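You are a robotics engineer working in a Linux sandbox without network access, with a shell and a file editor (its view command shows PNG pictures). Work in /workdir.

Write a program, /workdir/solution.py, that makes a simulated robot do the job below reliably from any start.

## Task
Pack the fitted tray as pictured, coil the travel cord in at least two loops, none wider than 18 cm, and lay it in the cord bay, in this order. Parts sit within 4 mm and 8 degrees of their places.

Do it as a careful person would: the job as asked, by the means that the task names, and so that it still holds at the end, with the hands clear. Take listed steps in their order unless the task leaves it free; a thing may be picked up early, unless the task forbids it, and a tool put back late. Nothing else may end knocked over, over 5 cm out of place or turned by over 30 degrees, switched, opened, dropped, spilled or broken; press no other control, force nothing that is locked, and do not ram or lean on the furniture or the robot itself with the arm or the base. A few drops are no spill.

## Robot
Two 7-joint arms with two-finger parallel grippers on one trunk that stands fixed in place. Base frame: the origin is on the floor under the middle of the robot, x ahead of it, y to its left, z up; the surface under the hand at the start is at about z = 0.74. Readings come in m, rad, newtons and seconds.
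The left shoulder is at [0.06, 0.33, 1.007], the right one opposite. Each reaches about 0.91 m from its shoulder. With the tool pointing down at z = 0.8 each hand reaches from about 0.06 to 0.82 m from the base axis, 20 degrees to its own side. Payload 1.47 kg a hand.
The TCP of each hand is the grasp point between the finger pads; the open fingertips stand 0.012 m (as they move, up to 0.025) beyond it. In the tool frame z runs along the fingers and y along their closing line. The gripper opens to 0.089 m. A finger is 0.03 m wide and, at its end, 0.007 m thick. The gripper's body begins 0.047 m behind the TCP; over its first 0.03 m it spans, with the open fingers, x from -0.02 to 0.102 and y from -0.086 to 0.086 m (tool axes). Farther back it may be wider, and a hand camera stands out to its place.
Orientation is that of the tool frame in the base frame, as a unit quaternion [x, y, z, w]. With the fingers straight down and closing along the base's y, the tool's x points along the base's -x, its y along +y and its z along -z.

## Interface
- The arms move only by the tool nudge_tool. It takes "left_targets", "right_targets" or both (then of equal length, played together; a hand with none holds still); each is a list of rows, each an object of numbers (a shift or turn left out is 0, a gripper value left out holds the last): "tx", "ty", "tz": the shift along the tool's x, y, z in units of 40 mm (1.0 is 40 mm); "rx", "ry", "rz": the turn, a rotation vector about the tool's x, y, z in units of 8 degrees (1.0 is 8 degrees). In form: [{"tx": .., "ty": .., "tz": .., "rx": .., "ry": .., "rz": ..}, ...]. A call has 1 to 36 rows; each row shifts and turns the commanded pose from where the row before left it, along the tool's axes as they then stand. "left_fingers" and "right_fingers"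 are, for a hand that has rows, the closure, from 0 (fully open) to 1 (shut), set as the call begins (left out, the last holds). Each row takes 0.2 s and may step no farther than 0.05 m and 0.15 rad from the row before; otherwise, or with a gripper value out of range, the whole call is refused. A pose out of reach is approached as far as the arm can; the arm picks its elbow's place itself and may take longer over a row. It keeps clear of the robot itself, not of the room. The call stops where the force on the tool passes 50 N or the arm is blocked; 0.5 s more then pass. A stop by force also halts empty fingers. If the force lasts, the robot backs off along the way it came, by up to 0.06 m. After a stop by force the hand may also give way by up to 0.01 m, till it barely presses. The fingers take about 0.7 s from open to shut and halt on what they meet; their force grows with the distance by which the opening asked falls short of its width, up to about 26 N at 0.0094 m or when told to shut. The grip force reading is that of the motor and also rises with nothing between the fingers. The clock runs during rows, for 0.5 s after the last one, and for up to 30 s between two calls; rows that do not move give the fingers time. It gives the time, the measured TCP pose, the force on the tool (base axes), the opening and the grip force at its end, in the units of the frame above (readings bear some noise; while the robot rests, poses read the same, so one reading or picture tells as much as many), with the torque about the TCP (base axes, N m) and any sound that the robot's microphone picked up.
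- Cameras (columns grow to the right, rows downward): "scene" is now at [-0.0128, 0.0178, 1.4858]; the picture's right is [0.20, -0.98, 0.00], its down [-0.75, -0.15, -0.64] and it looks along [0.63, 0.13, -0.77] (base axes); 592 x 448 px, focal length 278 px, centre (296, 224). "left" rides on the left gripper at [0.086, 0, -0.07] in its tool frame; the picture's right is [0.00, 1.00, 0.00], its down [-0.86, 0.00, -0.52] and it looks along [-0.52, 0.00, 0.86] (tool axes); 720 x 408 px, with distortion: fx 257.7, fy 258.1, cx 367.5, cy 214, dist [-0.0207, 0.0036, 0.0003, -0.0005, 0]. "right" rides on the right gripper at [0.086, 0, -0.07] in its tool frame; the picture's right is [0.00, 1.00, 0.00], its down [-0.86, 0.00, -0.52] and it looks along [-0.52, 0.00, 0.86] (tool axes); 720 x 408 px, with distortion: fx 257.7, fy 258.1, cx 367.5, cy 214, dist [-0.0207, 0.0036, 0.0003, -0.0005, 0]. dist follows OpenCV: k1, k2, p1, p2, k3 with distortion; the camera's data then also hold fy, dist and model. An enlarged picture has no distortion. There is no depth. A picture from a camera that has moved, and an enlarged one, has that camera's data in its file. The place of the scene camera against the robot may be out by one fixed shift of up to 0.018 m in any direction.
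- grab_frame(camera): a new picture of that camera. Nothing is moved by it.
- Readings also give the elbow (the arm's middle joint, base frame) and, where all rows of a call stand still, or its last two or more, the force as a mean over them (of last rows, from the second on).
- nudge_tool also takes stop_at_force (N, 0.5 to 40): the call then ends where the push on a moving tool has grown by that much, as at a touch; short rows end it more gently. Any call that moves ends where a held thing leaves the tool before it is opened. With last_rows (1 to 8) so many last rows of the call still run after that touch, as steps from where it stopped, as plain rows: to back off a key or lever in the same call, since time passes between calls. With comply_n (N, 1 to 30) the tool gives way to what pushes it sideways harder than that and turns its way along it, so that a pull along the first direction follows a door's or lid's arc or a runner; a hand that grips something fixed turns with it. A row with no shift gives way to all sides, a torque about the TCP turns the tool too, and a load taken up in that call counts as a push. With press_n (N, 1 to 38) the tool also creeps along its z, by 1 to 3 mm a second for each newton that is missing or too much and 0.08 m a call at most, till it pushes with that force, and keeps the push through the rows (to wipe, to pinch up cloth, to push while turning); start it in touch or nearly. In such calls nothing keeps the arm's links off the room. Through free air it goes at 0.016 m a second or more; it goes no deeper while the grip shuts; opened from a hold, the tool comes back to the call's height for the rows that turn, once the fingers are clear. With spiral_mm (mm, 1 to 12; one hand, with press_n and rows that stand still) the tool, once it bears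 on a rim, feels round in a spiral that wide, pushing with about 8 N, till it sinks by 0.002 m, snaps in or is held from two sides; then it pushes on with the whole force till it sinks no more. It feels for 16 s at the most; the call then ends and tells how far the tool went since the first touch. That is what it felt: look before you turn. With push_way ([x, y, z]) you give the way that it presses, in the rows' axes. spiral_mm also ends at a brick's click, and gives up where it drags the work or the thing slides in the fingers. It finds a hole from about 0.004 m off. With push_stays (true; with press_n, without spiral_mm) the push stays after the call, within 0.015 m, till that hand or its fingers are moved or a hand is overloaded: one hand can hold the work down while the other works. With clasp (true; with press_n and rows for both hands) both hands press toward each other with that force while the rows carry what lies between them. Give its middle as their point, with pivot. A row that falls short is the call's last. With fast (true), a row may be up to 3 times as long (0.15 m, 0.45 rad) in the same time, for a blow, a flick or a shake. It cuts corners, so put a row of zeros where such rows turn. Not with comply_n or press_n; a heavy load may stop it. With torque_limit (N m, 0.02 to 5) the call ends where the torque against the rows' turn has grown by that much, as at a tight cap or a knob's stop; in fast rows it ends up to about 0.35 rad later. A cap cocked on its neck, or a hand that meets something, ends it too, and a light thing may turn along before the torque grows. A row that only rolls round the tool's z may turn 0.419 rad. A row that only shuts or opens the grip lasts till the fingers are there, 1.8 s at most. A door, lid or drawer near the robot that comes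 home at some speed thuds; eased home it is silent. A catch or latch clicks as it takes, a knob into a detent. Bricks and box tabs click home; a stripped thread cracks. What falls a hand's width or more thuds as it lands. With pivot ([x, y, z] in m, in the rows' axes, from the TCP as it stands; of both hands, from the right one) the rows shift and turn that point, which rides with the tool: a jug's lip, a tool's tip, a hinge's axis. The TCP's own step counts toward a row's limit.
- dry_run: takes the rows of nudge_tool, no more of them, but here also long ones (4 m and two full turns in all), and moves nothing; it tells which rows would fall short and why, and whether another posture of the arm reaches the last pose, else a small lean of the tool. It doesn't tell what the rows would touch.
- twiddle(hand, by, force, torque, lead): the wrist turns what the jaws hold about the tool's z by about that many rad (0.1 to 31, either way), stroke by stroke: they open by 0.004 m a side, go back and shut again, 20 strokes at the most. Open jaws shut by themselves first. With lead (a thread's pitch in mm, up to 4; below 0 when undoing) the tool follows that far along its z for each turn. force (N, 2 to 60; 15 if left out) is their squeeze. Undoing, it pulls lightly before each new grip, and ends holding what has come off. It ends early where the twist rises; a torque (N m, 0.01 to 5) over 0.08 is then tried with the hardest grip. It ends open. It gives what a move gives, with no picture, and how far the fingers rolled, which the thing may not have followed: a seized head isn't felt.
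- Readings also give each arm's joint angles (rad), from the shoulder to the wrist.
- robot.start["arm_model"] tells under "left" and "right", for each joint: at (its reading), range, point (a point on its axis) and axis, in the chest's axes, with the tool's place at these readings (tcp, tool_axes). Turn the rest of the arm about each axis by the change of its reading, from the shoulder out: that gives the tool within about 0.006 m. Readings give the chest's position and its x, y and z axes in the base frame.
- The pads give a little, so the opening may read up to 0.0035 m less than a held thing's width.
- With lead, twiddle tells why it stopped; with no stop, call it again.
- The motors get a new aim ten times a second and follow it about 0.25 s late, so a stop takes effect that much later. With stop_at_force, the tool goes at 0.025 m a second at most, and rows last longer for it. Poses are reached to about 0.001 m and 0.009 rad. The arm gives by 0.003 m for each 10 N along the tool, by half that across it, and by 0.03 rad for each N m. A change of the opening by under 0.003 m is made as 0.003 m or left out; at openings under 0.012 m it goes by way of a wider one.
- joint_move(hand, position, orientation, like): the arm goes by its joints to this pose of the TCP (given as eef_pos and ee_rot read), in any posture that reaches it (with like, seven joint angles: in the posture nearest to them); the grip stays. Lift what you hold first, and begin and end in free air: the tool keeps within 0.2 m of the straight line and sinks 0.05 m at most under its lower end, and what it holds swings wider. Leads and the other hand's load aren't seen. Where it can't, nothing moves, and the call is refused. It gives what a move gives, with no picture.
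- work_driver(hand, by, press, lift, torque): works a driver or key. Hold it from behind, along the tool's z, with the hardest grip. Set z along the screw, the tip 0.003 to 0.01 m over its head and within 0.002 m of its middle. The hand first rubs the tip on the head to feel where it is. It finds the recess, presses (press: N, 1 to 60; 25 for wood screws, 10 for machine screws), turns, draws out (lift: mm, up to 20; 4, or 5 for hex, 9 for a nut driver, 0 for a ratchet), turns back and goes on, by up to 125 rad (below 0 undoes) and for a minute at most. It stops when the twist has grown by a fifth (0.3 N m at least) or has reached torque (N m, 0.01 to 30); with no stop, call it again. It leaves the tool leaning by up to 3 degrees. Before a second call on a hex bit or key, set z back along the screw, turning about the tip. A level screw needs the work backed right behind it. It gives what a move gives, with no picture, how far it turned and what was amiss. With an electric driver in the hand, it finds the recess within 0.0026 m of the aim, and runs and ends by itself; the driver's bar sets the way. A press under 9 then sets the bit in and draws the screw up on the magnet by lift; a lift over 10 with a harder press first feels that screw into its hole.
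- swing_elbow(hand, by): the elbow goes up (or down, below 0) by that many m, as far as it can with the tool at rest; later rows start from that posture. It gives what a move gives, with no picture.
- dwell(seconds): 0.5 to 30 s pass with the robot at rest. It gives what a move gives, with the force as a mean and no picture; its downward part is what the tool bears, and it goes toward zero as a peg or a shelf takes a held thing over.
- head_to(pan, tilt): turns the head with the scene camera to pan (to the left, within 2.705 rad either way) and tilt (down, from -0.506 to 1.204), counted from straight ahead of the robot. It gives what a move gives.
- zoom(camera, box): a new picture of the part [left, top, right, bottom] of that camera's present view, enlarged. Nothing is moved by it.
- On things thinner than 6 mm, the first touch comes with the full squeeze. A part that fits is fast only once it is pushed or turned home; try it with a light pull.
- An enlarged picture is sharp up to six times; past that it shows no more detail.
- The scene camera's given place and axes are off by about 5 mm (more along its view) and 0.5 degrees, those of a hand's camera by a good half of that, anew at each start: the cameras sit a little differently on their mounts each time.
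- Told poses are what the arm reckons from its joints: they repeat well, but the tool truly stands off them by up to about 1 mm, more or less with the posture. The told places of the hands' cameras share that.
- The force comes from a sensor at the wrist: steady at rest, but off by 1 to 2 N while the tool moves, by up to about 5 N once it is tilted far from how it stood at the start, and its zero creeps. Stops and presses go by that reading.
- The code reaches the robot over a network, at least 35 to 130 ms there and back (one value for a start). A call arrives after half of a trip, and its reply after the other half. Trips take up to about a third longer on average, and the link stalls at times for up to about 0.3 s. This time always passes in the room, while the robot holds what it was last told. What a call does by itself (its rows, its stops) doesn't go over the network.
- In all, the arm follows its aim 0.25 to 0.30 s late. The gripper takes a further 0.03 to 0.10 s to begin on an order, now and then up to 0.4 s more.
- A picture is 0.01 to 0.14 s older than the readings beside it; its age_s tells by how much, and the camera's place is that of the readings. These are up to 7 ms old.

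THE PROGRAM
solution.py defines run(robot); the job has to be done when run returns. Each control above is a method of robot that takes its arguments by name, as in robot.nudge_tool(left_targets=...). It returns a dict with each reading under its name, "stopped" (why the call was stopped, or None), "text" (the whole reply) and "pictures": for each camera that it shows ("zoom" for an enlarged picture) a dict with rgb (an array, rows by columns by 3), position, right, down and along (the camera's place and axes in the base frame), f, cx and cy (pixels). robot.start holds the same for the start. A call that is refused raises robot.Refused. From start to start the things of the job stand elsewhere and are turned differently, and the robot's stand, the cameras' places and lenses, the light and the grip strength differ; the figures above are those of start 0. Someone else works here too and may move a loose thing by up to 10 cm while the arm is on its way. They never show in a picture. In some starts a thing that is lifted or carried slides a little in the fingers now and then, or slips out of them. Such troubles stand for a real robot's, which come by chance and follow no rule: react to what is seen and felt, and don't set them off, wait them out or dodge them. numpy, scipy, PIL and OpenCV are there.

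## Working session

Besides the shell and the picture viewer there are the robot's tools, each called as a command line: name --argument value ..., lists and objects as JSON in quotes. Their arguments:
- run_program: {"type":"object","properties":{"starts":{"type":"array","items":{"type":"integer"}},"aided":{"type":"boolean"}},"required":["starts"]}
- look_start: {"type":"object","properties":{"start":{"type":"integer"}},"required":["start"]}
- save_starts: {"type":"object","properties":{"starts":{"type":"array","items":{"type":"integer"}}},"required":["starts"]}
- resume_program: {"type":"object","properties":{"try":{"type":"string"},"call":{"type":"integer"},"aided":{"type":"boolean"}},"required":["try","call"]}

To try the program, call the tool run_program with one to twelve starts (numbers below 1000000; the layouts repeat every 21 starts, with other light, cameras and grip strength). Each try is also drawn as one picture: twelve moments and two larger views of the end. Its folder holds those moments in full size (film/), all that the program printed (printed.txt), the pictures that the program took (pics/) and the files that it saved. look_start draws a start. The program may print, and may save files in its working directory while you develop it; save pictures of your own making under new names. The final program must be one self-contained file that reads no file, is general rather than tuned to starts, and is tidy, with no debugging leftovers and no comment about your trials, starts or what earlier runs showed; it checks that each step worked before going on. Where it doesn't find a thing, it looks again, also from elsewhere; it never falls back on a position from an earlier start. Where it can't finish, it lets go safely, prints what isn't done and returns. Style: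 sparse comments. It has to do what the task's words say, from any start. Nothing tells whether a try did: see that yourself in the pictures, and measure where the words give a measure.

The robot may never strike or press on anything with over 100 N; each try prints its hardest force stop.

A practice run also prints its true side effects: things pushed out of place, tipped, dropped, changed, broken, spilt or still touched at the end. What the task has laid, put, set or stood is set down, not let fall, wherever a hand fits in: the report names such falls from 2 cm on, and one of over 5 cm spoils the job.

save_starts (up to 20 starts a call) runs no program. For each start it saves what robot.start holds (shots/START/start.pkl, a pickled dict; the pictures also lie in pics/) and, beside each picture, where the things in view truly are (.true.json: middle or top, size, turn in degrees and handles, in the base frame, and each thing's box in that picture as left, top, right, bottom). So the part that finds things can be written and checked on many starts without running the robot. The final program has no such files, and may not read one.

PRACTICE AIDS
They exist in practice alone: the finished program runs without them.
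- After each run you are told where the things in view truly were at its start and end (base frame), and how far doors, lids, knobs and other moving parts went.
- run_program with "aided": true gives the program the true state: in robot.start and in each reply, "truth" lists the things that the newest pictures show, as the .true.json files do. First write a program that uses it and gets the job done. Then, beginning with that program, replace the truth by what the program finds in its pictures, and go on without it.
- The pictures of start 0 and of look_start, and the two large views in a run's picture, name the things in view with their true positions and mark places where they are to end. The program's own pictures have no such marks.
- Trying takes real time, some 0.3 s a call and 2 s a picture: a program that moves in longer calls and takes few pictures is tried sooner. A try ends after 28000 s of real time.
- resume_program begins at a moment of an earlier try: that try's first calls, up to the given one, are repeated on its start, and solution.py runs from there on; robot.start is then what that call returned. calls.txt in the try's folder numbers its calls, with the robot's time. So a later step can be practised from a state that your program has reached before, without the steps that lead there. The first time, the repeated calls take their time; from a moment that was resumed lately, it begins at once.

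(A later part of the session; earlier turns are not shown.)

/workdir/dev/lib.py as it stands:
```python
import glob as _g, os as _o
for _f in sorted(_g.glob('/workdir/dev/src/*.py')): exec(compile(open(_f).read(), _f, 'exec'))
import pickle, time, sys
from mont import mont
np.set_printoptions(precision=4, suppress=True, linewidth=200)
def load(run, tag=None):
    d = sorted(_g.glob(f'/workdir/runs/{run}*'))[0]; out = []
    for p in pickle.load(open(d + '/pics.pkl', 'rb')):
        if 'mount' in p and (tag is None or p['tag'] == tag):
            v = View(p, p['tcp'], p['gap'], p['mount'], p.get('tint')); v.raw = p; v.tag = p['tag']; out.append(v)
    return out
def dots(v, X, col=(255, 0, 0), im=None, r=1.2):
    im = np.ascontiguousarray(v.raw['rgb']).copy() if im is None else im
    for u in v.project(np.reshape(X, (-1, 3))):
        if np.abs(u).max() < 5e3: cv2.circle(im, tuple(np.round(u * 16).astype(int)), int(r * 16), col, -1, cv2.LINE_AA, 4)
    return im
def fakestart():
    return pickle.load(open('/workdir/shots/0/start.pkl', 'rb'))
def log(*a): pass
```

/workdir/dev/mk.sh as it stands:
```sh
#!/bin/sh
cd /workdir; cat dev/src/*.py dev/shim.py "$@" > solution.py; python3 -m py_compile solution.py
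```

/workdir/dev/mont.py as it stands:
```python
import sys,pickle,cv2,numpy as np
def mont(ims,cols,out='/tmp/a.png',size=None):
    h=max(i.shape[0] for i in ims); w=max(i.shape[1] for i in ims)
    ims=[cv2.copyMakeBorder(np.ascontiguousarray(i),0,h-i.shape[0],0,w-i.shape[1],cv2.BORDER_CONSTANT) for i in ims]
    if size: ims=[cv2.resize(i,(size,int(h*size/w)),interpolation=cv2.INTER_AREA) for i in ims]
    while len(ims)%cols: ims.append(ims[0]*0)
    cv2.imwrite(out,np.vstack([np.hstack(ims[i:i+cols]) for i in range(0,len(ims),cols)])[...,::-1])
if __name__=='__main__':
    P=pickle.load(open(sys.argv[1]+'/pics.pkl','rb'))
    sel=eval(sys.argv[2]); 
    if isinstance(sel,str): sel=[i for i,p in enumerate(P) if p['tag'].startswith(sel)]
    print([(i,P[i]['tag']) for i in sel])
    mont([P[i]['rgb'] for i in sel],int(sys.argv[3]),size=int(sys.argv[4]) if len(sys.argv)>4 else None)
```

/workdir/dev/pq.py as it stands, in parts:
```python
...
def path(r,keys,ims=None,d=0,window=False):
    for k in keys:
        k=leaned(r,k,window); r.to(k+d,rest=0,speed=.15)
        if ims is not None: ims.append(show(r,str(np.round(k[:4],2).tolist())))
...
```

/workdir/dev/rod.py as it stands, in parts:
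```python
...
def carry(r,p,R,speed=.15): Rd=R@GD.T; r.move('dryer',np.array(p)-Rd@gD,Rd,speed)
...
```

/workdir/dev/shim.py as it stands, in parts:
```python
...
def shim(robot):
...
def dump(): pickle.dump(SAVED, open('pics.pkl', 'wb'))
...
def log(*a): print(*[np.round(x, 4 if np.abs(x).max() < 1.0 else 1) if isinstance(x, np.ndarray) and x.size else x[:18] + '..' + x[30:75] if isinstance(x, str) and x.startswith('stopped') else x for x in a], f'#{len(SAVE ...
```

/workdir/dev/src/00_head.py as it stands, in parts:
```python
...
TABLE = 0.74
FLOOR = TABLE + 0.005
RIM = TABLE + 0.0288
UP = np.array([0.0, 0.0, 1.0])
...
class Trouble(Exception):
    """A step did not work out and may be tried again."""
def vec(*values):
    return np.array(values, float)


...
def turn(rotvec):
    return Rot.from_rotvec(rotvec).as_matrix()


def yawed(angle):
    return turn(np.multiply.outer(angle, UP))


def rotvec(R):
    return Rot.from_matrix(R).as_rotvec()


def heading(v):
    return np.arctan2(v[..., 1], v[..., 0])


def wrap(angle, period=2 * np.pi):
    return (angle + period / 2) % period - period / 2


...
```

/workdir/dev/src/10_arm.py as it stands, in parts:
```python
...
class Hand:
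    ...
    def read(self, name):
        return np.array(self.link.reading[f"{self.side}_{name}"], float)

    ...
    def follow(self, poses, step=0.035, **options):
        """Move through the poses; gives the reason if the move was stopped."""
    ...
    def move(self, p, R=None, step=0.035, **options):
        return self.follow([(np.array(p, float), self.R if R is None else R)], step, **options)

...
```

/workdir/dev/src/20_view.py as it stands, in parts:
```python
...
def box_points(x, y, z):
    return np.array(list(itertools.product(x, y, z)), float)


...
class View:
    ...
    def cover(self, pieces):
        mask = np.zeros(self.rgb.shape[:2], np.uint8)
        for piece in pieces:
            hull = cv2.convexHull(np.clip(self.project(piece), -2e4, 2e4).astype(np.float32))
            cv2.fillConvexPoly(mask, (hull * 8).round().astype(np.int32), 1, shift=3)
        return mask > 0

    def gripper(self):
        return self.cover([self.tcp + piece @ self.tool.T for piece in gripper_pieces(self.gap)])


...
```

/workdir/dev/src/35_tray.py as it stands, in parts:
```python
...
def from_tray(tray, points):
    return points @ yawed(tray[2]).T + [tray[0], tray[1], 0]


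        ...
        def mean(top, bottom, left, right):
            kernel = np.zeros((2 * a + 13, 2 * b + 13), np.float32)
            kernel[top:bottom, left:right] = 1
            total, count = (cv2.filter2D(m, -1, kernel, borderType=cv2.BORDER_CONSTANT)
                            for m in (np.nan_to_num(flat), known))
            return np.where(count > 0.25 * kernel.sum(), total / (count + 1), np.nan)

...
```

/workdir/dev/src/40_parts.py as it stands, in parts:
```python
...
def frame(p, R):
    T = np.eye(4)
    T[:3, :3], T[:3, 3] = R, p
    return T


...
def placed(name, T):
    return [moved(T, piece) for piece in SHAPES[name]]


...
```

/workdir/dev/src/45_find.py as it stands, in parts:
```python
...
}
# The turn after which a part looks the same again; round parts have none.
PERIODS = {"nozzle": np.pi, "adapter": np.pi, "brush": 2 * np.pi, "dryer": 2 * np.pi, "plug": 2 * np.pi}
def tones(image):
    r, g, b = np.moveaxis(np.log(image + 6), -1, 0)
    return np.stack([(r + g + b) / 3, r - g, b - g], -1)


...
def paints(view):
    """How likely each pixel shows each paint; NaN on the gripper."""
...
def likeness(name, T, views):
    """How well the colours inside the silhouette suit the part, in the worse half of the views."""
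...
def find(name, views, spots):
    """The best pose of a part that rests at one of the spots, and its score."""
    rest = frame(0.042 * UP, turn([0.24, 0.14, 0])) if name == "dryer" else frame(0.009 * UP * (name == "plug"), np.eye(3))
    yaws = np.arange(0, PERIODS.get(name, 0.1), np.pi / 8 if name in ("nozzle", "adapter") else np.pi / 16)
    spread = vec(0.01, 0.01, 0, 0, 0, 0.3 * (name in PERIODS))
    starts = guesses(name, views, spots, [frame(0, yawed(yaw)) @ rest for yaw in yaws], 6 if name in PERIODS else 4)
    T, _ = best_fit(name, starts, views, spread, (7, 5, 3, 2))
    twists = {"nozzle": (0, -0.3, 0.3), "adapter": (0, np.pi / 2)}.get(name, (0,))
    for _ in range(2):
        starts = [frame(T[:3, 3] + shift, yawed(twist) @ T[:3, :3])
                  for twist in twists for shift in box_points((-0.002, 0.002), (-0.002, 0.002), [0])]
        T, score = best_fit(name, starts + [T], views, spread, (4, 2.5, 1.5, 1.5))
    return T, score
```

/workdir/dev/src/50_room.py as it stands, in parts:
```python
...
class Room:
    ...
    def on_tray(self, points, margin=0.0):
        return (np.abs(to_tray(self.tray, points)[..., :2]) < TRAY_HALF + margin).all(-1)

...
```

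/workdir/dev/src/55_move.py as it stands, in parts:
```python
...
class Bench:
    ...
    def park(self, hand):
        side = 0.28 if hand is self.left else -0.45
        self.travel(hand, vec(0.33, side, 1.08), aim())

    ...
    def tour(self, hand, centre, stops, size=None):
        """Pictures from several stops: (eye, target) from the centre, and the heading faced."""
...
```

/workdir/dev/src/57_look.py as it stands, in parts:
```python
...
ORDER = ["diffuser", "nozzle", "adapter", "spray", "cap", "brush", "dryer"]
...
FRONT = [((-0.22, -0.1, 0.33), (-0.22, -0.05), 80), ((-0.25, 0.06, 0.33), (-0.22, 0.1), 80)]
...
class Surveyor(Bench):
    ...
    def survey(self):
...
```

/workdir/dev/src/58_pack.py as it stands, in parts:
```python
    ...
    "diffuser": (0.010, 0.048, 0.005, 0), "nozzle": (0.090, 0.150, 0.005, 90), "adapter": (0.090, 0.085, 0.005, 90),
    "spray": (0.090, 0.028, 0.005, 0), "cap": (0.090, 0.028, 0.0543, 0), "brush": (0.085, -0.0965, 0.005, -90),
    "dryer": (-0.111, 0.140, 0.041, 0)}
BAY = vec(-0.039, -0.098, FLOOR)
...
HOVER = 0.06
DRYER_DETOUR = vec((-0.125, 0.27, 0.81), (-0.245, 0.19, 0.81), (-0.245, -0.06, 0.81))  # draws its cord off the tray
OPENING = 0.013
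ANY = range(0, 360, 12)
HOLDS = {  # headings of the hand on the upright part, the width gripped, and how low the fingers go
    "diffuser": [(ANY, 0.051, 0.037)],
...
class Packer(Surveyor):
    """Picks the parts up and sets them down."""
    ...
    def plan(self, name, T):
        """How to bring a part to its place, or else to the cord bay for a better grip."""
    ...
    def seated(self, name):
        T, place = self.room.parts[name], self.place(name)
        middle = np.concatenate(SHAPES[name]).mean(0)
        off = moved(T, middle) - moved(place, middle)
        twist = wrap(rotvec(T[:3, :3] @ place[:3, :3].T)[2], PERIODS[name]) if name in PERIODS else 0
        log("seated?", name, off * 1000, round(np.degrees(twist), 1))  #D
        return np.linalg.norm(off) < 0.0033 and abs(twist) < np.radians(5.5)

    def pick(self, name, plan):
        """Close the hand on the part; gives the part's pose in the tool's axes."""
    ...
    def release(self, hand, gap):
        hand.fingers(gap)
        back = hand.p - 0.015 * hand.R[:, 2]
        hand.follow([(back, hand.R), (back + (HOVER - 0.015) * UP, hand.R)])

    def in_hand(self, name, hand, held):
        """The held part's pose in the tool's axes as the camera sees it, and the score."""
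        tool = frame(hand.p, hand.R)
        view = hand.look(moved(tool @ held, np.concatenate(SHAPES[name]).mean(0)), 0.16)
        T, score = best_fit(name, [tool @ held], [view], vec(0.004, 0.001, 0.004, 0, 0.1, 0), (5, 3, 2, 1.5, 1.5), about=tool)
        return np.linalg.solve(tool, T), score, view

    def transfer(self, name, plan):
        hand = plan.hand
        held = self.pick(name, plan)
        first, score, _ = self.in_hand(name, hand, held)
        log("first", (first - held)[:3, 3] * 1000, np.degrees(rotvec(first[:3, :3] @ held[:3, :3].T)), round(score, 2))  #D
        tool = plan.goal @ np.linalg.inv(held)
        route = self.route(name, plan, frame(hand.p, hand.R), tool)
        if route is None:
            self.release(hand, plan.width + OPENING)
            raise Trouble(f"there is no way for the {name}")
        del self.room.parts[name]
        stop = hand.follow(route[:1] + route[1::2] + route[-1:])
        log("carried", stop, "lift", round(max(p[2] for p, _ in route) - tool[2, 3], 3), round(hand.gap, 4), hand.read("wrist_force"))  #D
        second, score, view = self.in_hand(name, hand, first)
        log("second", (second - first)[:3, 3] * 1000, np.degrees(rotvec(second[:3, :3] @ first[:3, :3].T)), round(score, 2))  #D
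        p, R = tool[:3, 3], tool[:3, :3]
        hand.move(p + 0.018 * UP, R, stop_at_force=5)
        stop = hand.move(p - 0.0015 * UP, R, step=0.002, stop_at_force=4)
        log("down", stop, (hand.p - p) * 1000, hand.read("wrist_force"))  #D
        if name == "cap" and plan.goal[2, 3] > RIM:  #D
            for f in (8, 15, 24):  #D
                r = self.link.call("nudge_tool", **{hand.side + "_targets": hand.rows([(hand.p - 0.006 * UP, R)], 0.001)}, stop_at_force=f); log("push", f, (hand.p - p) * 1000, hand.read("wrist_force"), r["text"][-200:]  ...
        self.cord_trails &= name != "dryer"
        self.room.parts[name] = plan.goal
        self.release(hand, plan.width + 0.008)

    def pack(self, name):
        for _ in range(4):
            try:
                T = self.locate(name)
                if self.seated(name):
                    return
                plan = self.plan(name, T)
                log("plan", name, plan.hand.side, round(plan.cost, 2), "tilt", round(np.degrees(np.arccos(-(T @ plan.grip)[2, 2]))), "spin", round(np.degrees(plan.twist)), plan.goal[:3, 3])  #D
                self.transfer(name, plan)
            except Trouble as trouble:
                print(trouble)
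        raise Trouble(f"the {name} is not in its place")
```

```bash
cd /workdir; python3 - <<'E'
p='dev/src/58_pack.py'; s=open(p).read()
s=s.replace('"brush": (0.085, -0.0965, 0.005, -90)','"brush": (0.085, -0.096, 0.005, -90)').replace('"dryer": (-0.111, 0.140, 0.041, 0)','"dryer": (-0.1106, 0.139, 0.041, 0)')
s=s.replace("return np.linalg.norm(off) < 0.0033 and abs(twist) < np.radians(5.5)","return np.linalg.norm(off) < 0.0045 and abs(twist) < np.radians(7)")
a=s.index("    def transfer(self, name, plan):"); b=s.index("    def pack(self, name):")
s=s[:a]+'''    def carry(self, name, hand, poses, **options):
        """Move with a part in the hand, and notice if it is lost."""
        gap, held = hand.gap, np.linalg.solve(frame(hand.p, hand.R), self.room.parts[name])
        stop = hand.follow(poses, **options)
        self.room.parts[name] = frame(hand.p, hand.R) @ held
        if hand.gap < 0.5 * gap or "left the tool" in (stop or ""):
            log("LOST", name, stop, hand.gap, self.room.parts[name][:3, 3])  #D
            self.room.parts[name] = self.resting(name, self.room.parts[name])
            hand.move(hand.p + HOVER * UP)
            raise Trouble(f"the {name} slipped out of the fingers")
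        return stop

    def resting(self, name, T):
        """Where a part would stand if it came straight down."""
        ground = FLOOR if self.room.on_tray(T[:3, 3]) else TABLE
        return frame(vec(*T[:2, 3], ground), yawed(heading(T[:3, 0]))) @ POSTURES.get(name, np.eye(4))

    def set_down(self, name, plan, held):
        """Lower the part by touch; where it bears on a rim, try a little to the side."""
        hand, tool = plan.hand, plan.goal @ np.linalg.inv(held)
        p, R, high = tool[:3, 3], tool[:3, :3], []
        for shift in [*FEELING, None]:
            at = p + (FEELING[np.argmin(np.array(high) - 0.002 * (np.arange(len(high)) == 0))] if shift is None else shift)
            self.carry(name, hand, [(vec(*at[:2], max(hand.p[2] + 0.004 * bool(high), p[2] + 0.02)), R), (at + 0.02 * UP, R)], stop_at_force=6)
            self.carry(name, hand, [(at - 0.004 * UP, R)], step=0.002, stop_at_force=4)
            high.append(hand.p[2] - p[2])
            log("down", (hand.p - p) * 1000, hand.read("wrist_force"))  #D
            if high[-1] < 0.0055:
                break
        if name == "cap" and plan.goal[2, 3] > RIM:
            self.carry(name, hand, [(hand.p - 0.008 * UP, R)], step=0.001, stop_at_force=11)
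            log("push", (hand.p - p) * 1000, hand.read("wrist_force"))  #D
            hand.move(hand.p + 0.001 * UP)

    def transfer(self, name, plan):
        hand, parts = plan.hand, self.room.parts
        held = self.pick(name, plan)
        first, score = self.in_hand(name, hand, held)
        log("first", (first - held)[:3, 3] * 1000, np.degrees(rotvec(first[:3, :3] @ held[:3, :3].T)), round(score, 2))  #D
        route = self.route(name, plan, frame(hand.p, hand.R), plan.goal @ np.linalg.inv(held))
        if route is None:
            self.release(hand, plan.width + OPENING)
            raise Trouble(f"there is no way for the {name}")
        stop = self.carry(name, hand, route[:1] + route[1::2] + route[-1:])
        log("carried", stop, "lift", round(max(p[2] for p, _ in route) - route[0][0][2], 3), round(hand.gap, 4), hand.read("wrist_force"))  #D
        second, score = self.in_hand(name, hand, first)
        log("second", (second - first)[:3, 3] * 1000, np.degrees(rotvec(second[:3, :3] @ first[:3, :3].T)), round(score, 2))  #D
        slide = second @ np.linalg.inv(first)
        if np.abs(second - first)[:3, 3].max() > 0.0035 or np.linalg.norm(rotvec(slide[:3, :3])) > 0.08:
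            held = slide @ held
        self.set_down(name, plan, held)
        self.cord_trails &= name != "dryer"
        parts[name] = plan.goal
        self.release(hand, plan.width + 0.008)

'''+s[b:]
s=s.replace("return np.linalg.solve(tool, T), score, view","return np.linalg.solve(tool, T), score")
s=s.replace("OPENING = 0.013\n","OPENING = 0.013\nFEELING = np.r_[[vec(0, 0, 0)], 0.003 * yawed(np.arange(6) * np.pi / 3)[:, :, 0]]\n")
s=s.replace("for _ in range(4):\n            try:\n                T = self.locate","for _ in range(7):\n            try:\n                T = self.locate")
open(p,'w').write(s)
p='dev/src/45_find.py'; s=open(p).read()
s=s.replace('''    rest = frame(0.042 * UP, turn([0.24, 0.14, 0])) if name == "dryer" else frame(0.009 * UP * (name == "plug"), np.eye(3))
''','''    rest = POSTURES.get(name, np.eye(4))
''')
s=s.replace('''# The turn after which''','''POSTURES = {"dryer": frame(0.042 * UP, turn([0.24, 0.14, 0])), "plug": frame(0.009 * UP, np.eye(3))}
# The turn after which''')
open(p,'w').write(s)
E
cat > dev/e_pack.py <<'E'
TN={'diffuser':'diffuser bowl','nozzle':'styling nozzle','adapter':'plug adapter','spray':'heat spray','cap':'heat spray cap','brush':'round brush','dryer':'blue travel dryer','plug':'travel dryer plug','tray':'fitted tray'}
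def truth(b, name):
    t = b.link.reading.get('truth') or []; t = t['things'] if isinstance(t, dict) else t
    return next((x for x in t if x['name'] == TN[name]), None)
def spy(b):
    ih, cf = b.in_hand, b.confirm
    def in_hand(name, hand, held):
        out = ih(name, hand, held); t = truth(b, name)
        if t: log('TRUE', name, (np.array(t['centre']) - hand.p) @ hand.R * 1000, t['tilt'], round(np.degrees(wrap(np.radians(t['yaw']) - heading(hand.R[:, 1])))), 'g', -hand.R[2].round(2))
        return out
    def confirm(name, views, *a):
        out = cf(name, views, *a); t = truth(b, name)
        if t and not out: log('TRUEAT', name, t['centre'], t['tilt'], t['yaw'])
        return out
    b.in_hand, b.confirm = in_hand, confirm
def run(robot):
    shim(robot); b = Packer(robot); spy(b)
    try:
        b.survey()
        for name in ORDER: b.pack(name)
        TAG[0] = 'END'; b.tour(b.right, b.room.tray, FRONT)
        b.park(b.left); b.park(b.right)
    except Trouble as t: print('gave up:', t)
    finally: dump(); pickle.dump((b.room.tray, b.room.parts, b.left.mount, b.left.tint, b.right.mount, b.right.tint, b.room.seen, b.room.walls), open('room.pkl', 'wb'))
E
sh dev/mk.sh dev/e_pack.py; df -h /workdir | tail -1; du -sh runs
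```

```text
/dev/vda        252G  2.5G   79G   3% /
968M	runs
```

run_program --starts '[2,3,4,5,6,7]' --aided true

```text
start 2: the program ran to its end; ended at 478 s after 263 calls; force stops 0; side effects: none; picture: runs/027_start2/film.png
truly, at the start (base frame, m): blue travel dryer middle [0.731, 0.403, 0.761], turned -92.0 degrees; diffuser bowl middle [0.557, -0.265, 0.768], turned -88.0 degrees; styling nozzle middle [0.661, -0.195, 0.767], turned -99.0 degrees; plug adapter middle [0.889, -0.184, 0.76], turned 78.0 degrees; heat spray middle [0.707, -0.405, 0.775], turned -59.0 degrees; round brush middle [0.737, -0.246, 0.755], turned -88.0 degrees; heat spray cap middle [0.797, -0.196, 0.752], turned 58.0 degrees; travel cord middle [0.511, 0.208, 0.743]; cord bay top [0.586, -0.038, 0.745], turned -90.0 degrees; fitted tray middle [0.625, 0.06, 0.762], turned -90.0 degrees; filter cap middle [0.5, -0.58, 0.752], turned -90.0 degrees; lint filter middle [0.5, -0.49, 0.749], turned -90.0 degrees; fan rotor middle [0.6, -0.58, 0.753], turned -90.0 degrees; outlet grille middle [0.495, -0.9, 0.749], turned -90.0 degrees; motor carrier middle [0.6, -0.48, 0.752], turned -90.0 degrees
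truly, at the end (base frame, m): blue travel dryer middle [0.597, 0.148, 0.781], turned -90.0 degrees; diffuser bowl middle [0.636, 0.109, 0.773], turned -88.0 degrees; styling nozzle middle [0.716, 0.21, 0.772], turned -89.0 degrees; plug adapter middle [0.716, 0.145, 0.765], turned 90.0 degrees; heat spray middle [0.716, 0.088, 0.78], turned 16.0 degrees; round brush middle [0.712, -0.036, 0.76], turned -90.0 degrees; heat spray cap middle [0.717, 0.088, 0.809], turned 72.0 degrees; travel cord middle [0.346, 0.01, 0.749]; cord bay top [0.586, -0.038, 0.745], turned -90.0 degrees; lint filter middle [0.5, -0.49, 0.749], turned -90.0 degrees; filter cap middle [0.5, -0.58, 0.752], turned -90.0 degrees; travel dryer plug middle [0.505, -0.292, 0.748], turned -121.0 degrees; motor carrier middle [0.6, -0.48, 0.752], turned -90.0 degrees; fan rotor middle [0.6, -0.58, 0.753], turned -90.0 degrees

start 3: the program ran to its end; ended at 559 s after 314 calls; force stops 0; side effects: none; picture: runs/027_start3/film.png
truly, at the start (base frame, m): blue travel dryer middle [0.781, 0.403, 0.761], turned -92.0 degrees; diffuser bowl middle [0.731, -0.362, 0.768], turned 95.0 degrees; styling nozzle middle [0.595, -0.205, 0.767], turned -115.0 degrees; plug adapter middle [0.934, -0.312, 0.76], turned 179.0 degrees; heat spray middle [0.594, -0.291, 0.775], turned -167.0 degrees; round brush middle [0.814, -0.281, 0.755], turned -91.0 degrees; heat spray cap middle [0.565, -0.367, 0.752], turned 139.0 degrees; travel cord middle [0.561, 0.208, 0.743]; cord bay top [0.636, -0.038, 0.745], turned -90.0 degrees; fitted tray middle [0.675, 0.06, 0.762], turned -90.0 degrees; filter cap middle [0.55, -0.58, 0.752], turned -90.0 degrees; lint filter middle [0.55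, -0.49, 0.749], turned -90.0 degrees
truly, at the end (base frame, m): blue travel dryer middle [0.645, 0.146, 0.781], turned -89.0 degrees; diffuser bowl middle [0.686, 0.107, 0.773], turned 126.0 degrees; styling nozzle middle [0.764, 0.212, 0.772], turned -89.0 degrees; plug adapter middle [0.766, 0.146, 0.765], turned -89.0 degrees; heat spray middle [0.767, 0.088, 0.78], turned -107.0 degrees; round brush middle [0.764, -0.035, 0.761], turned -89.0 degrees; heat spray cap middle [0.767, 0.088, 0.809], turned 139.0 degrees; travel cord middle [0.377, -0.002, 0.749]; cord bay top [0.638, -0.039, 0.745], turned -89.0 degrees; lint filter middle [0.55, -0.49, 0.749], turned -90.0 degrees; filter cap middle [0.55, -0.58, 0.752], turned -90.0 degrees; travel dryer plug middle [0.54, -0.289, 0.748], turned -115.0 degrees

start 4: the program crashed; ended at 212 s after 115 calls; force stops 0; side effects: none; picture: runs/027_start4/film.png
truly, at the start (base frame, m): blue travel dryer middle [0.781, 0.403, 0.761], turned -92.0 degrees; diffuser bowl middle [0.88, -0.361, 0.768], turned -34.0 degrees; styling nozzle middle [0.568, -0.386, 0.767], turned -30.0 degrees; plug adapter middle [0.682, -0.306, 0.76], turned -17.0 degrees; heat spray middle [0.744, -0.415, 0.775], turned -62.0 degrees; round brush middle [0.748, -0.27, 0.755], turned -91.0 degrees; heat spray cap middle [0.588, -0.256, 0.752], turned -99.0 degrees; travel cord middle [0.561, 0.208, 0.743]; cord bay top [0.636, -0.038, 0.745], turned -90.0 degrees; filter cap middle [0.55, -0.58, 0.752], turned -90.0 degrees; fitted tray middle [0.675, 0.06, 0.762], turned -90.0 degrees; lint filter middle [0.55, -0.49, 0.749], turned -90.0 degrees
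truly, at the end (base frame, m): blue travel dryer middle [0.781, 0.403, 0.761], turned -92.0 degrees; diffuser bowl middle [0.685, 0.108, 0.773], turned -4.0 degrees; styling nozzle middle [0.766, 0.21, 0.772], turned -89.0 degrees; plug adapter middle [0.682, -0.306, 0.76], turned -17.0 degrees; heat spray middle [0.744, -0.415, 0.775], turned -62.0 degrees; round brush middle [0.748, -0.27, 0.755], turned -91.0 degrees; heat spray cap middle [0.588, -0.256, 0.752], turned -99.0 degrees; travel cord middle [0.561, 0.208, 0.743]; cord bay top [0.636, -0.038, 0.745], turned -90.0 degrees; mica sleeve middle [0.75, -0.49, 0.771], turned -90.0 degrees; motor carrier middle [0.65, -0.48, 0.752], turned -90.0 degrees; heater coil middle [0.75, -0.58, 0.769], turned -90.0 degrees; fan rotor middle [0.65, -0.58, 0.753], turned -90.0 degrees; lint filter middle [0.55, -0.49, 0.749], turned -90.0 degrees; filter cap middle [0.55, -0.58, 0.752], turned -90.0 degrees; rear housing middle [0.76, -0.735, 0.766], turned -90.0 degrees
solution.py:1261: RuntimeWarning: invalid value encountered in arccos
  log("plan", name, plan.hand.side, round(plan.cost, 2), "tilt", round(np.degrees(np.arccos(-(T @ plan.grip)[2, 2]))), "spin", round(np.degrees(plan.twist)), plan.goal[:3, 3])  #D
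Traceback (most recent call last):
  File "solution.py", line 1367, in run
    for name in ORDER: b.pack(name)
                       ~~~~~~^^^^^^
  File "solution.py", line 1261, in pack
    log("plan", name, plan.hand.side, round(plan.cost, 2), "tilt", round(np.degrees(np.arccos(-(T @ plan.grip)[2, 2]))), "spin", round(np.degrees(plan.twist)), plan.goal[:3, 3])  #D
                                                                   ~~~~~^^^^^^^^^^^^^^^^^^^^^^^^^^^^^^^^^^^^^^^^^^^^^^^
ValueError: cannot convert float NaN to integer

start 5: the program ran to its end; ended at 601 s after 327 calls; force stops 0; side effects: none; picture: runs/027_start5/film.png
truly, at the start (base frame, m): blue travel dryer middle [0.781, 0.403, 0.761], turned -92.0 degrees; diffuser bowl middle [0.768, -0.321, 0.768], turned 85.0 degrees; styling nozzle middle [0.672, -0.244, 0.767], turned -92.0 degrees; plug adapter middle [0.589, -0.185, 0.76], turned -22.0 degrees; heat spray middle [0.655, -0.326, 0.775], turned 130.0 degrees; round brush middle [0.869, -0.265, 0.755], turned -75.0 degrees; heat spray cap middle [0.419, -0.399, 0.752], turned -164.0 degrees; travel cord middle [0.561, 0.208, 0.743]; cord bay top [0.636, -0.038, 0.745], turned -90.0 degrees; fitted tray middle [0.675, 0.06, 0.762], turned -90.0 degrees; travel dryer plug middle [0.515, -0.273, 0.748], turned -180.0 degrees; lint filter middle [0.55, -0.49, 0.749], turned -90.0 degrees
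truly, at the end (base frame, m): blue travel dryer middle [0.646, 0.146, 0.781], turned -89.0 degrees; diffuser bowl middle [0.686, 0.108, 0.773], turned 165.0 degrees; styling nozzle middle [0.765, 0.209, 0.772], turned -89.0 degrees; plug adapter middle [0.765, 0.144, 0.765], turned -90.0 degrees; heat spray middle [0.766, 0.087, 0.78], turned 144.0 degrees; round brush middle [0.763, -0.037, 0.76], turned -90.0 degrees; heat spray cap middle [0.765, 0.087, 0.809], turned -134.0 degrees; travel cord middle [0.378, -0.002, 0.749]; cord bay top [0.636, -0.038, 0.745], turned -90.0 degrees; lint filter middle [0.55, -0.49, 0.749], turned -90.0 degrees; filter cap middle [0.55, -0.58, 0.752], turned -90.0 degrees; travel dryer plug middle [0.542, -0.289, 0.748], turned -114.0 degrees
the grip on the diffuser is wrong

start 6: the program ran to its end; ended at 283 s after 154 calls; force stops 0; side effects: none; picture: runs/027_start6/film.png
truly, at the start (base frame, m): blue travel dryer middle [0.731, 0.453, 0.761], turned -92.0 degrees; diffuser bowl middle [0.549, -0.151, 0.768], turned -70.0 degrees; styling nozzle middle [0.921, -0.183, 0.767], turned -130.0 degrees; plug adapter middle [0.396, -0.276, 0.76], turned 6.0 degrees; heat spray middle [0.603, -0.252, 0.775], turned 179.0 degrees; round brush middle [0.754, -0.233, 0.755], turned -89.0 degrees; heat spray cap middle [0.623, -0.361, 0.752], turned -149.0 degrees; travel cord middle [0.511, 0.258, 0.743]; cord bay top [0.586, 0.012, 0.745], turned -90.0 degrees; travel dryer plug middle [0.465, -0.223, 0.748], turned -180.0 degrees; lint filter middle [0.5, -0.44, 0.749], turned -90.0 degrees; motor carrier middle [0.6, -0.43, 0.752], turned -90.0 degrees; fitted tray middle [0.625, 0.11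, 0.762], turned -90.0 degrees; filter cap middle [0.5, -0.53, 0.752], turned -90.0 degrees; mica sleeve middle [0.7, -0.44, 0.771], turned -90.0 degrees; fan rotor middle [0.6, -0.53, 0.753], turned -90.0 degrees
truly, at the end (base frame, m): blue travel dryer middle [0.731, 0.453, 0.761], turned -92.0 degrees; diffuser bowl middle [0.636, 0.157, 0.773], turned -69.0 degrees; styling nozzle middle [0.587, 0.012, 0.772], turned -120.0 degrees; plug adapter middle [0.396, -0.276, 0.76], turned 6.0 degrees; heat spray middle [0.603, -0.252, 0.775], turned 179.0 degrees; round brush middle [0.754, -0.233, 0.755], turned -89.0 degrees; heat spray cap middle [0.623, -0.361, 0.752], turned -149.0 degrees; travel cord middle [0.511, 0.258, 0.743]; cord bay top [0.586, 0.012, 0.745], turned -90.0 degrees; fitted tray middle [0.625, 0.11, 0.762], turned -90.0 degrees; travel dryer plug middle [0.465, -0.223, 0.748], turned -180.0 degrees; packing leaflet middle [0.88, 0.124, 0.873], turned -92.0 degrees; lint filter middle [0.5, -0.44, 0.749], turned -90.0 degrees; filter cap middle [0.5, -0.53, 0.752], turned -90.0 degrees; motor carrier middle [0.6, -0.43, 0.752], turned -90.0 degrees; fan rotor middle [0.6, -0.53, 0.753], turned -90.0 degrees
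the nozzle has been moved
the nozzle has been moved
the nozzle has been moved
the nozzle has been moved
the nozzle has been moved
the nozzle has been moved
gave up: the nozzle is not in its place

start 7: the program ran to its end; ended at 481 s after 259 calls; force stops 0; side effects: none; picture: runs/027_start7/film.png
truly, at the start (base frame, m): blue travel dryer middle [0.731, 0.453, 0.761], turned -92.0 degrees; diffuser bowl middle [0.67, -0.222, 0.768], turned -88.0 degrees; styling nozzle middle [0.897, -0.21, 0.767], turned 29.0 degrees; plug adapter middle [0.424, -0.366, 0.76], turned -84.0 degrees; heat spray middle [0.534, -0.162, 0.775], turned -32.0 degrees; round brush middle [0.768, -0.198, 0.755], turned -91.0 degrees; heat spray cap middle [0.403, -0.157, 0.752], turned -163.0 degrees; travel cord middle [0.511, 0.258, 0.743]; cord bay top [0.586, 0.012, 0.745], turned -90.0 degrees; travel dryer plug middle [0.465, -0.223, 0.748], turned -180.0 degrees; fitted tray middle [0.625, 0.11, 0.762], turned -90.0 degrees; motor carrier middle [0.6, -0.43, 0.752], turned -90.0 degrees; lint filter middle [0.5, -0.44, 0.749], turned -90.0 degrees; mica sleeve middle [0.7, -0.44, 0.771], turned -90.0 degrees; fan rotor middle [0.6, -0.53, 0.753], turned -90.0 degrees; filter cap middle [0.5, -0.53, 0.752], turned -90.0 degrees
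truly, at the end (base frame, m): blue travel dryer middle [0.595, 0.197, 0.781], turned -89.0 degrees; diffuser bowl middle [0.636, 0.159, 0.773], turned -73.0 degrees; styling nozzle middle [0.715, 0.259, 0.772], turned 91.0 degrees; plug adapter middle [0.715, 0.194, 0.765], turned -90.0 degrees; heat spray middle [0.715, 0.137, 0.78], turned -34.0 degrees; round brush middle [0.711, 0.014, 0.761], turned -91.0 degrees; heat spray cap middle [0.715, 0.137, 0.807], turned -164.0 degrees; travel cord middle [0.345, 0.059, 0.749]; cord bay top [0.586, 0.012, 0.745], turned -90.0 degrees; lint filter middle [0.5, -0.44, 0.749], turned -90.0 degrees; filter cap middle [0.5, -0.53, 0.752], turned -90.0 degrees; travel dryer plug middle [0.504, -0.243, 0.748], turned -122.0 degrees; motor carrier middle [0.6, -0.43, 0.752], turned -90.0 degrees; fan rotor middle [0.6, -0.53, 0.753], turned -90.0 degrees
```

```bash
cd /workdir; for s in 2 3 5 7; do echo == $s; grep -A12 "plan cap" runs/027_start$s/log.txt | grep -E "plan|down|push|TRUE|seated" | cut -c1-150; done; echo; tail -22 runs/027_start6/log.txt | cut -c1-150; grep -B6 -A8 -m1 "gripped diffuser" runs/027_start5/log.txt | cut -c1-170
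```

```text
== 2
plan cap right 1.11 tilt 18 spin 15 [0.7168 0.0877 0.7943] #57
TRUE cap [-1.2 -0.1 20.9] 0 136 g [-0.31 -0.01  0.95] #59
TRUE cap [-1.1 -0.5 20.5] 0 136 g [-0.32 -0.    0.95] #60
down [0.3 0.4 2.3] [-0.1  0.3  1.4] #60
push [0.6 0.4 1.9] [-1.5 -0.2  8.1] #60
seated? cap [ 1.5 -1.2 -0. ] 0.0 #62
== 3
plan cap right 0.35 tilt 0 spin 0 [ 0.6355 -0.0384  0.745 ] #57
TRUE cap [-0.   0.6 16.8] 0 -143 g [0. 0. 1.] #59
TRUE cap [ 0.1  0.3 16.4] 0 -143 g [-0.  0.  1.] #60
down [ 0.5684 -0.7644 -0.0982] [ 0.2 -0.3  0.4] #60
seated? cap [-129.2 -127.   -49.3] 0.0 #62
plan cap left 0.69 tilt 12 spin 0 [0.7653 0.0874 0.7943] #62
TRUE cap [-1.3 -1.  20. ] 0 -107 g [-0.21  0.    0.98] #64
TRUE cap [-1.  -0.7 19.3] 0 -107 g [-0.21  0.    0.98] #65
down [ 0.7 -0.   2.1] [0.3 0.4 0.7] #65
push [ 1.  -0.5  1.7] [-1.   1.   8.1] #65
seated? cap [1.2 0.  0. ] 0.0 #67
== 5
plan cap left 1.2 tilt 30 spin 30 [0.7655 0.087  0.7943] #67
TRUE cap [-3.2 -0.5 20.5] 0 -13 g [-0.5   0.    0.87] #69
TRUE cap [-3.5  0.  21.2] 0 -14 g [-0.5   0.    0.87] #70
down [ 0.7 -0.1  1.6] [-0.5 -0.2  0.8] #70
push [ 1.6 -0.7  1.2] [-2.4  0.8  8.7] #70
seated? cap [ 1.1 -0.2  0. ] 0.0 #72
== 7
plan cap left 0.6 tilt 0 spin 0 [0.7162 0.1383 0.7943] #56
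TRUE cap [-0.5  0.7 16.6] 0 -37 g [-0. -0.  1.] #58
TRUE cap [-0.3  1.  16.8] 0 -37 g [-0. -0.  1.] #59
down [ 0.1 -0.6  2.2] [-0.1  0.4  0.7] #59
push [ 0.2 -0.1  1.1] [-1.2  0.6  1.2] #59
seated? cap [-0.1407 -0.9021  0.    ] 0.0 #61

seated? nozzle [-128.4 -247.9   -0. ] -30.1 #36
plan nozzle left 0.82 tilt 36 spin 30 [0.7148 0.2605 0.745 ] #36
confirm nozzle [-0.5858  0.0686  0.    ] -0.0 0.24 #37
TRUEAT nozzle [0.587, 0.012, 0.772] 0 -120.0 #37
refit tray [ 0.1002 -0.3201 -0.4082] 0.86 #39
confirm nozzle [ 0.0625 -0.2667  0.    ] 0.4 0.44 #39
seated? nozzle [-128.5 -247.8   -0. ] -29.8 #39
plan nozzle left 0.82 tilt 36 spin 30 [0.715  0.2602 0.745 ] #39
confirm nozzle [-0.4563  0.2145  0.    ] 0.2 0.24 #40
TRUEAT nozzle [0.587, 0.012, 0.772] 0 -120.0 #40
refit tray [-0.0808  0.3108  0.4391] 0.87 #42
confirm nozzle [-0.0633  0.1652  0.    ] -0.4 0.46 #42
seated? nozzle [-128.4 -248.    -0. ] -30.2 #42
plan nozzle left 0.82 tilt 36 spin 30 [0.7148 0.2605 0.745 ] #42
confirm nozzle [-0.4894  0.2491  0.    ] 0.2 0.26 #43
TRUEAT nozzle [0.587, 0.012, 0.772] 0 -120.0 #43
refit tray [ 0.0089 -0.1051  0.0682] 0.84 #45
confirm nozzle [-0.0674  0.0309  0.    ] 0.1 0.44 #45
seated? nozzle [-128.5 -247.9    0. ] -30.1 #45
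plan nozzle left 0.82 tilt 36 spin 30 [0.7148 0.2604 0.745 ] #45
confirm nozzle [-0.0533  0.2548  0.    ] 0.1 0.24 #46
TRUEAT nozzle [0.587, 0.012, 0.772] 0 -120.0 #46
confirm spray [-0.3608 -0.0075  0.    ] 0.0 0.76 #16
confirm cap [-0.3156 -0.4298  0.    ] 0.0 0.81 #16
confirm brush [-0.2534  0.0634  0.    ] -0.0 0.76 #16
seated? diffuser [  81.9 -429.2   -5. ] 0.0 #16
plan diffuser right 0.21 tilt 18 spin 15 [0.6854 0.1078 0.745 ] #16
confirm diffuser [-0.3053  0.4375  0.    ] 0.0 0.68 #17
gripped diffuser right 0.0 0.051 [-0.576   0.6536 -0.1643] 22.6 #17
confirm diffuser [-2.7 -7.4  0. ] 0.0 0.0 #21
TRUEAT diffuser [0.756, -0.412, 0.768] 0 90.0 #21
search diffuser [ 0.7565 -0.413   0.74  ] 0.71 #21
confirm nozzle [ 0.3445 -0.0724  0.    ] 0.2 0.8 #21
confirm adapter [ 0.2607 -0.0004  0.    ] 0.1 0.85 #21
confirm spray [ 0.3996 -0.2182  0.    ] 0.0 0.73 #21
confirm cap [0.1326 0.0184 0.    ] 0.0 0.81 #21
confirm brush [ 0.5867 -0.2254  0.    ] -0.0 0.76 #21
```

```bash
cd /workdir; cat > dev/slides.py <<'E'
import glob,re,sys,numpy as np
for f in sorted(glob.glob(f'runs/{sys.argv[1]}*/log.txt')):
    L=[l for l in open(f) if l.startswith(('TRUE ','second','first','down','LOST','plan'))]; T=[]; o=[]
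    for i,l in enumerate(L):
        if l.startswith('plan'): T=[]
        if l.startswith('LOST'): o.append(l.strip()[:200])
        if l.startswith('TRUE'):
            v=[float(x) for x in re.findall(r'-?\d+\.?\d*',l)]; T.append(v)
            if len(T)==2:
                d=np.array(T[1][:5])-T[0][:5]
                if np.abs(d[:3]).max()>1.7 or abs(d[3])>2 or abs((d[4]+180)%360-180)>2: o.append(f'{l.split()[1]} slid {d.round(1)} g {v[5:8]} | {L[i+1].strip()} | {L[i+2].strip()}')
                else: o.append('')
    print(f[5:17],len(o),*['\n   '+x for x in o if x])
E
python3 dev/slides.py 027; tail -2 /tmp/k1a.log
```

```text
027_start2/l 8 
   adapter slid [-0.3  0.  -0.1  0.  -4. ] g [-0.74, 0.0, 0.67] | second [-0.8  0.6  2.2] [-0.      0.7158  0.    ] 0.87 #37 | down [ 0.404   0.3945 -0.0998] [ 0.5 -0.1  1.1] #37 
   dryer slid [-0.7 -0.5  0.2 -7.   2. ] g [-0.0, 0.0, 1.0] | second [-0.1289  0.0929 -0.8231] [ 0.     -0.4662 -0.    ] 0.58 #76 | down [ 0.8  0.5 -2.2] [ 0.4  0.  -0.9] #76
027_start3/l 10 
   dryer slid [ 0.4  0.5  0.5 -8.   1. ] g [0.0, 0.1, 1.0] | second [-0.1969  0.0215 -0.7617] [ 0.    -0.297  0.   ] 0.49 #86 | down [ 0.5 -0.4 -2.3] [ 0.4  0.6 -2.7] #86
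027_start4/l 3
027_start5/l 10 
   dryer slid [-0.6  0.2  0.  -8.   1. ] g [-0.0, 0.1, 1.0] | second [-0.1 -0.1 -1. ] [0.     0.1139 0.    ] 0.5 #91 | down [ 1.   0.6 -2.6] [-0.5 -0.1 -0.4] #91
027_start6/l 2
027_start7/l 8 
   dryer slid [-0.2  0.2  0.7 -7.   1. ] g [-0.0, -0.0, 1.0] | second [ 1.2  0.3 -1.2] [ 0.  -1.1 -0. ] 0.52 #75 | down [ 0.2  1.1 -2. ] [ 0.8  1.3 -0.5] #75
84 2.88 24.14 s 0.34 [0.643, 0.053, 0.693, -0.077, 0.89, 112.603, 0.674, 0.059, 0.946, 125.261, 0.608, 0.106, 0.897, 150.304, 0.451, 0.094, 0.894, 222.557, 0.483, 0.1, 0.835, 364.412, 0.574, -0.044, 0.779, 349.135, 5.804, 21.163, 20.763, 5.207, -8.06, -9.865]
85 9.07 53.15 s 0.35 [0.647, 0.054, 0.694, -0.074, 0.893, 106.495, 0.667, 0.069, 0.948, 121.086, 0.607, 0.112, 0.896, 150.24, 0.447, 0.088, 0.895, 221.091, 0.485, 0.1, 0.836, 365.739, 0.573, -0.045, 0.779, 351.179, 3.78, 20.689, 21.063, 6.017, -7.348, -10.794]
```

```bash
cd /workdir; cat > /tmp/t.py <<'E'
import sys; sys.path.insert(0,'/workdir/dev')
from lib import *
V=load('027_start6'); tray,parts,*_=pickle.load(open('runs/027_start6/room.pkl','rb')); T=parts['nozzle']; ims=[]
for v in V[-4:-1]:
    tone=tones(v.rgb)-v.tint; m=v.cover([p.mean(0)+.75*(p-p.mean(0)) for p in placed('nozzle',T)])&~v.gripper()
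    print(*[np.percentile(tone[m][:,k],[10,50,90]).round(3) for k in range(3)], likeness('nozzle',T,[v]), {k:round(float(np.nanmean(p[m])),2) for k,p in paints(v).items()}, v.tint)
    m=v.cover([from_tray(tray,box_points((-.11,-.07),(-.17,-.03),[FLOOR]))])&~v.gripper(); print(' bay',*[np.percentile(tone[m][:,k],[10,50,90]).round(3) for k in range(3)])
    ims.append(cv2.resize(v.raw['rgb'],(500,283)))
cv2.imwrite('/tmp/a.png',np.hstack(ims)[...,::-1])
E
python3 /tmp/t.py; grep -h "confirm" runs/027*/log.txt | awk '{print $2, $(NF-1)}' | sort -k1,1 -k2,2n | awk '{a[$1]=a[$1]" "$2} END{for(k in a) print k, substr(a[k],1,110)}'
```

```text
[-1.141 -0.513 -0.253] [0.106 0.132 0.18 ] [-0.225 -0.1   -0.04 ] 0.26535782 {'table': 0.0, 'tray': 0.22, 'grey': 0.21, 'white': 0.41, 'black': 0.1, 'pink': 0.0, 'wood': 0.04, 'blue': 0.0} [ 4.9115 -0.0976 -0.0511]
 bay [-0.33  -0.136  0.066] [0.162 0.173 0.185] [-0.239 -0.224 -0.209]
[-1.392 -0.61  -0.51 ] [0.095 0.11  0.146] [-0.19  -0.066 -0.041] 0.5704837 {'table': 0.0, 'tray': 0.05, 'grey': 0.52, 'white': 0.27, 'black': 0.14, 'pink': 0.0, 'wood': 0.01, 'blue': 0.0} [ 4.8982 -0.1132 -0.0259]
 bay [-0.01   0.047  0.117] [0.158 0.164 0.17 ] [-0.221 -0.208 -0.197]
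[-1.82  -0.6   -0.336] [0.096 0.122 0.154] [-0.192 -0.097 -0.035] 0.3364601 {'table': 0.0, 'tray': 0.09, 'grey': 0.23, 'white': 0.45, 'black': 0.19, 'pink': 0.0, 'wood': 0.02, 'blue': 0.0} [ 4.8982 -0.1132 -0.0259]
 bay [-0.158 -0.02   0.096] [0.157 0.164 0.172] [-0.226 -0.21  -0.198]
cap  0.68 0.69 0.7 0.71 0.72 0.72 0.73 0.74 0.75 0.75 0.76 0.77 0.77 0.78 0.78 0.81 0.81 0.82 0.83 0.84 0.84 0.85 
dryer  0.6 0.6 0.63 0.65 0.65 0.66 0.67 0.68 0.69 0.73 0.75 0.75
diffuser  0.0 0.52 0.56 0.57 0.58 0.58 0.61 0.62 0.63 0.63 0.66 0.68 0.68 0.68 0.7 0.71 0.72 0.76 0.78
spray  0.56 0.65 0.66 0.66 0.68 0.68 0.68 0.68 0.68 0.69 0.7 0.7 0.7 0.7 0.7 0.7 0.71 0.73 0.74 0.75 0.76 0.76 0.76 
adapter  0.64 0.66 0.68 0.68 0.68 0.68 0.7 0.73 0.75 0.78 0.78 0.79 0.8 0.8 0.81 0.81 0.83 0.83 0.83 0.83 0.84 0.84 0.
brush  0.61 0.61 0.61 0.62 0.63 0.64 0.64 0.64 0.64 0.67 0.67 0.68 0.7 0.7 0.7 0.71 0.71 0.71 0.72 0.72 0.73 0.73 0.
nozzle  0.24 0.24 0.24 0.24 0.25 0.26 0.39 0.42 0.44 0.44 0.45 0.45 0.45 0.45 0.46 0.48 0.52 0.55 0.58 0.6 0.6 0.6 0.
```

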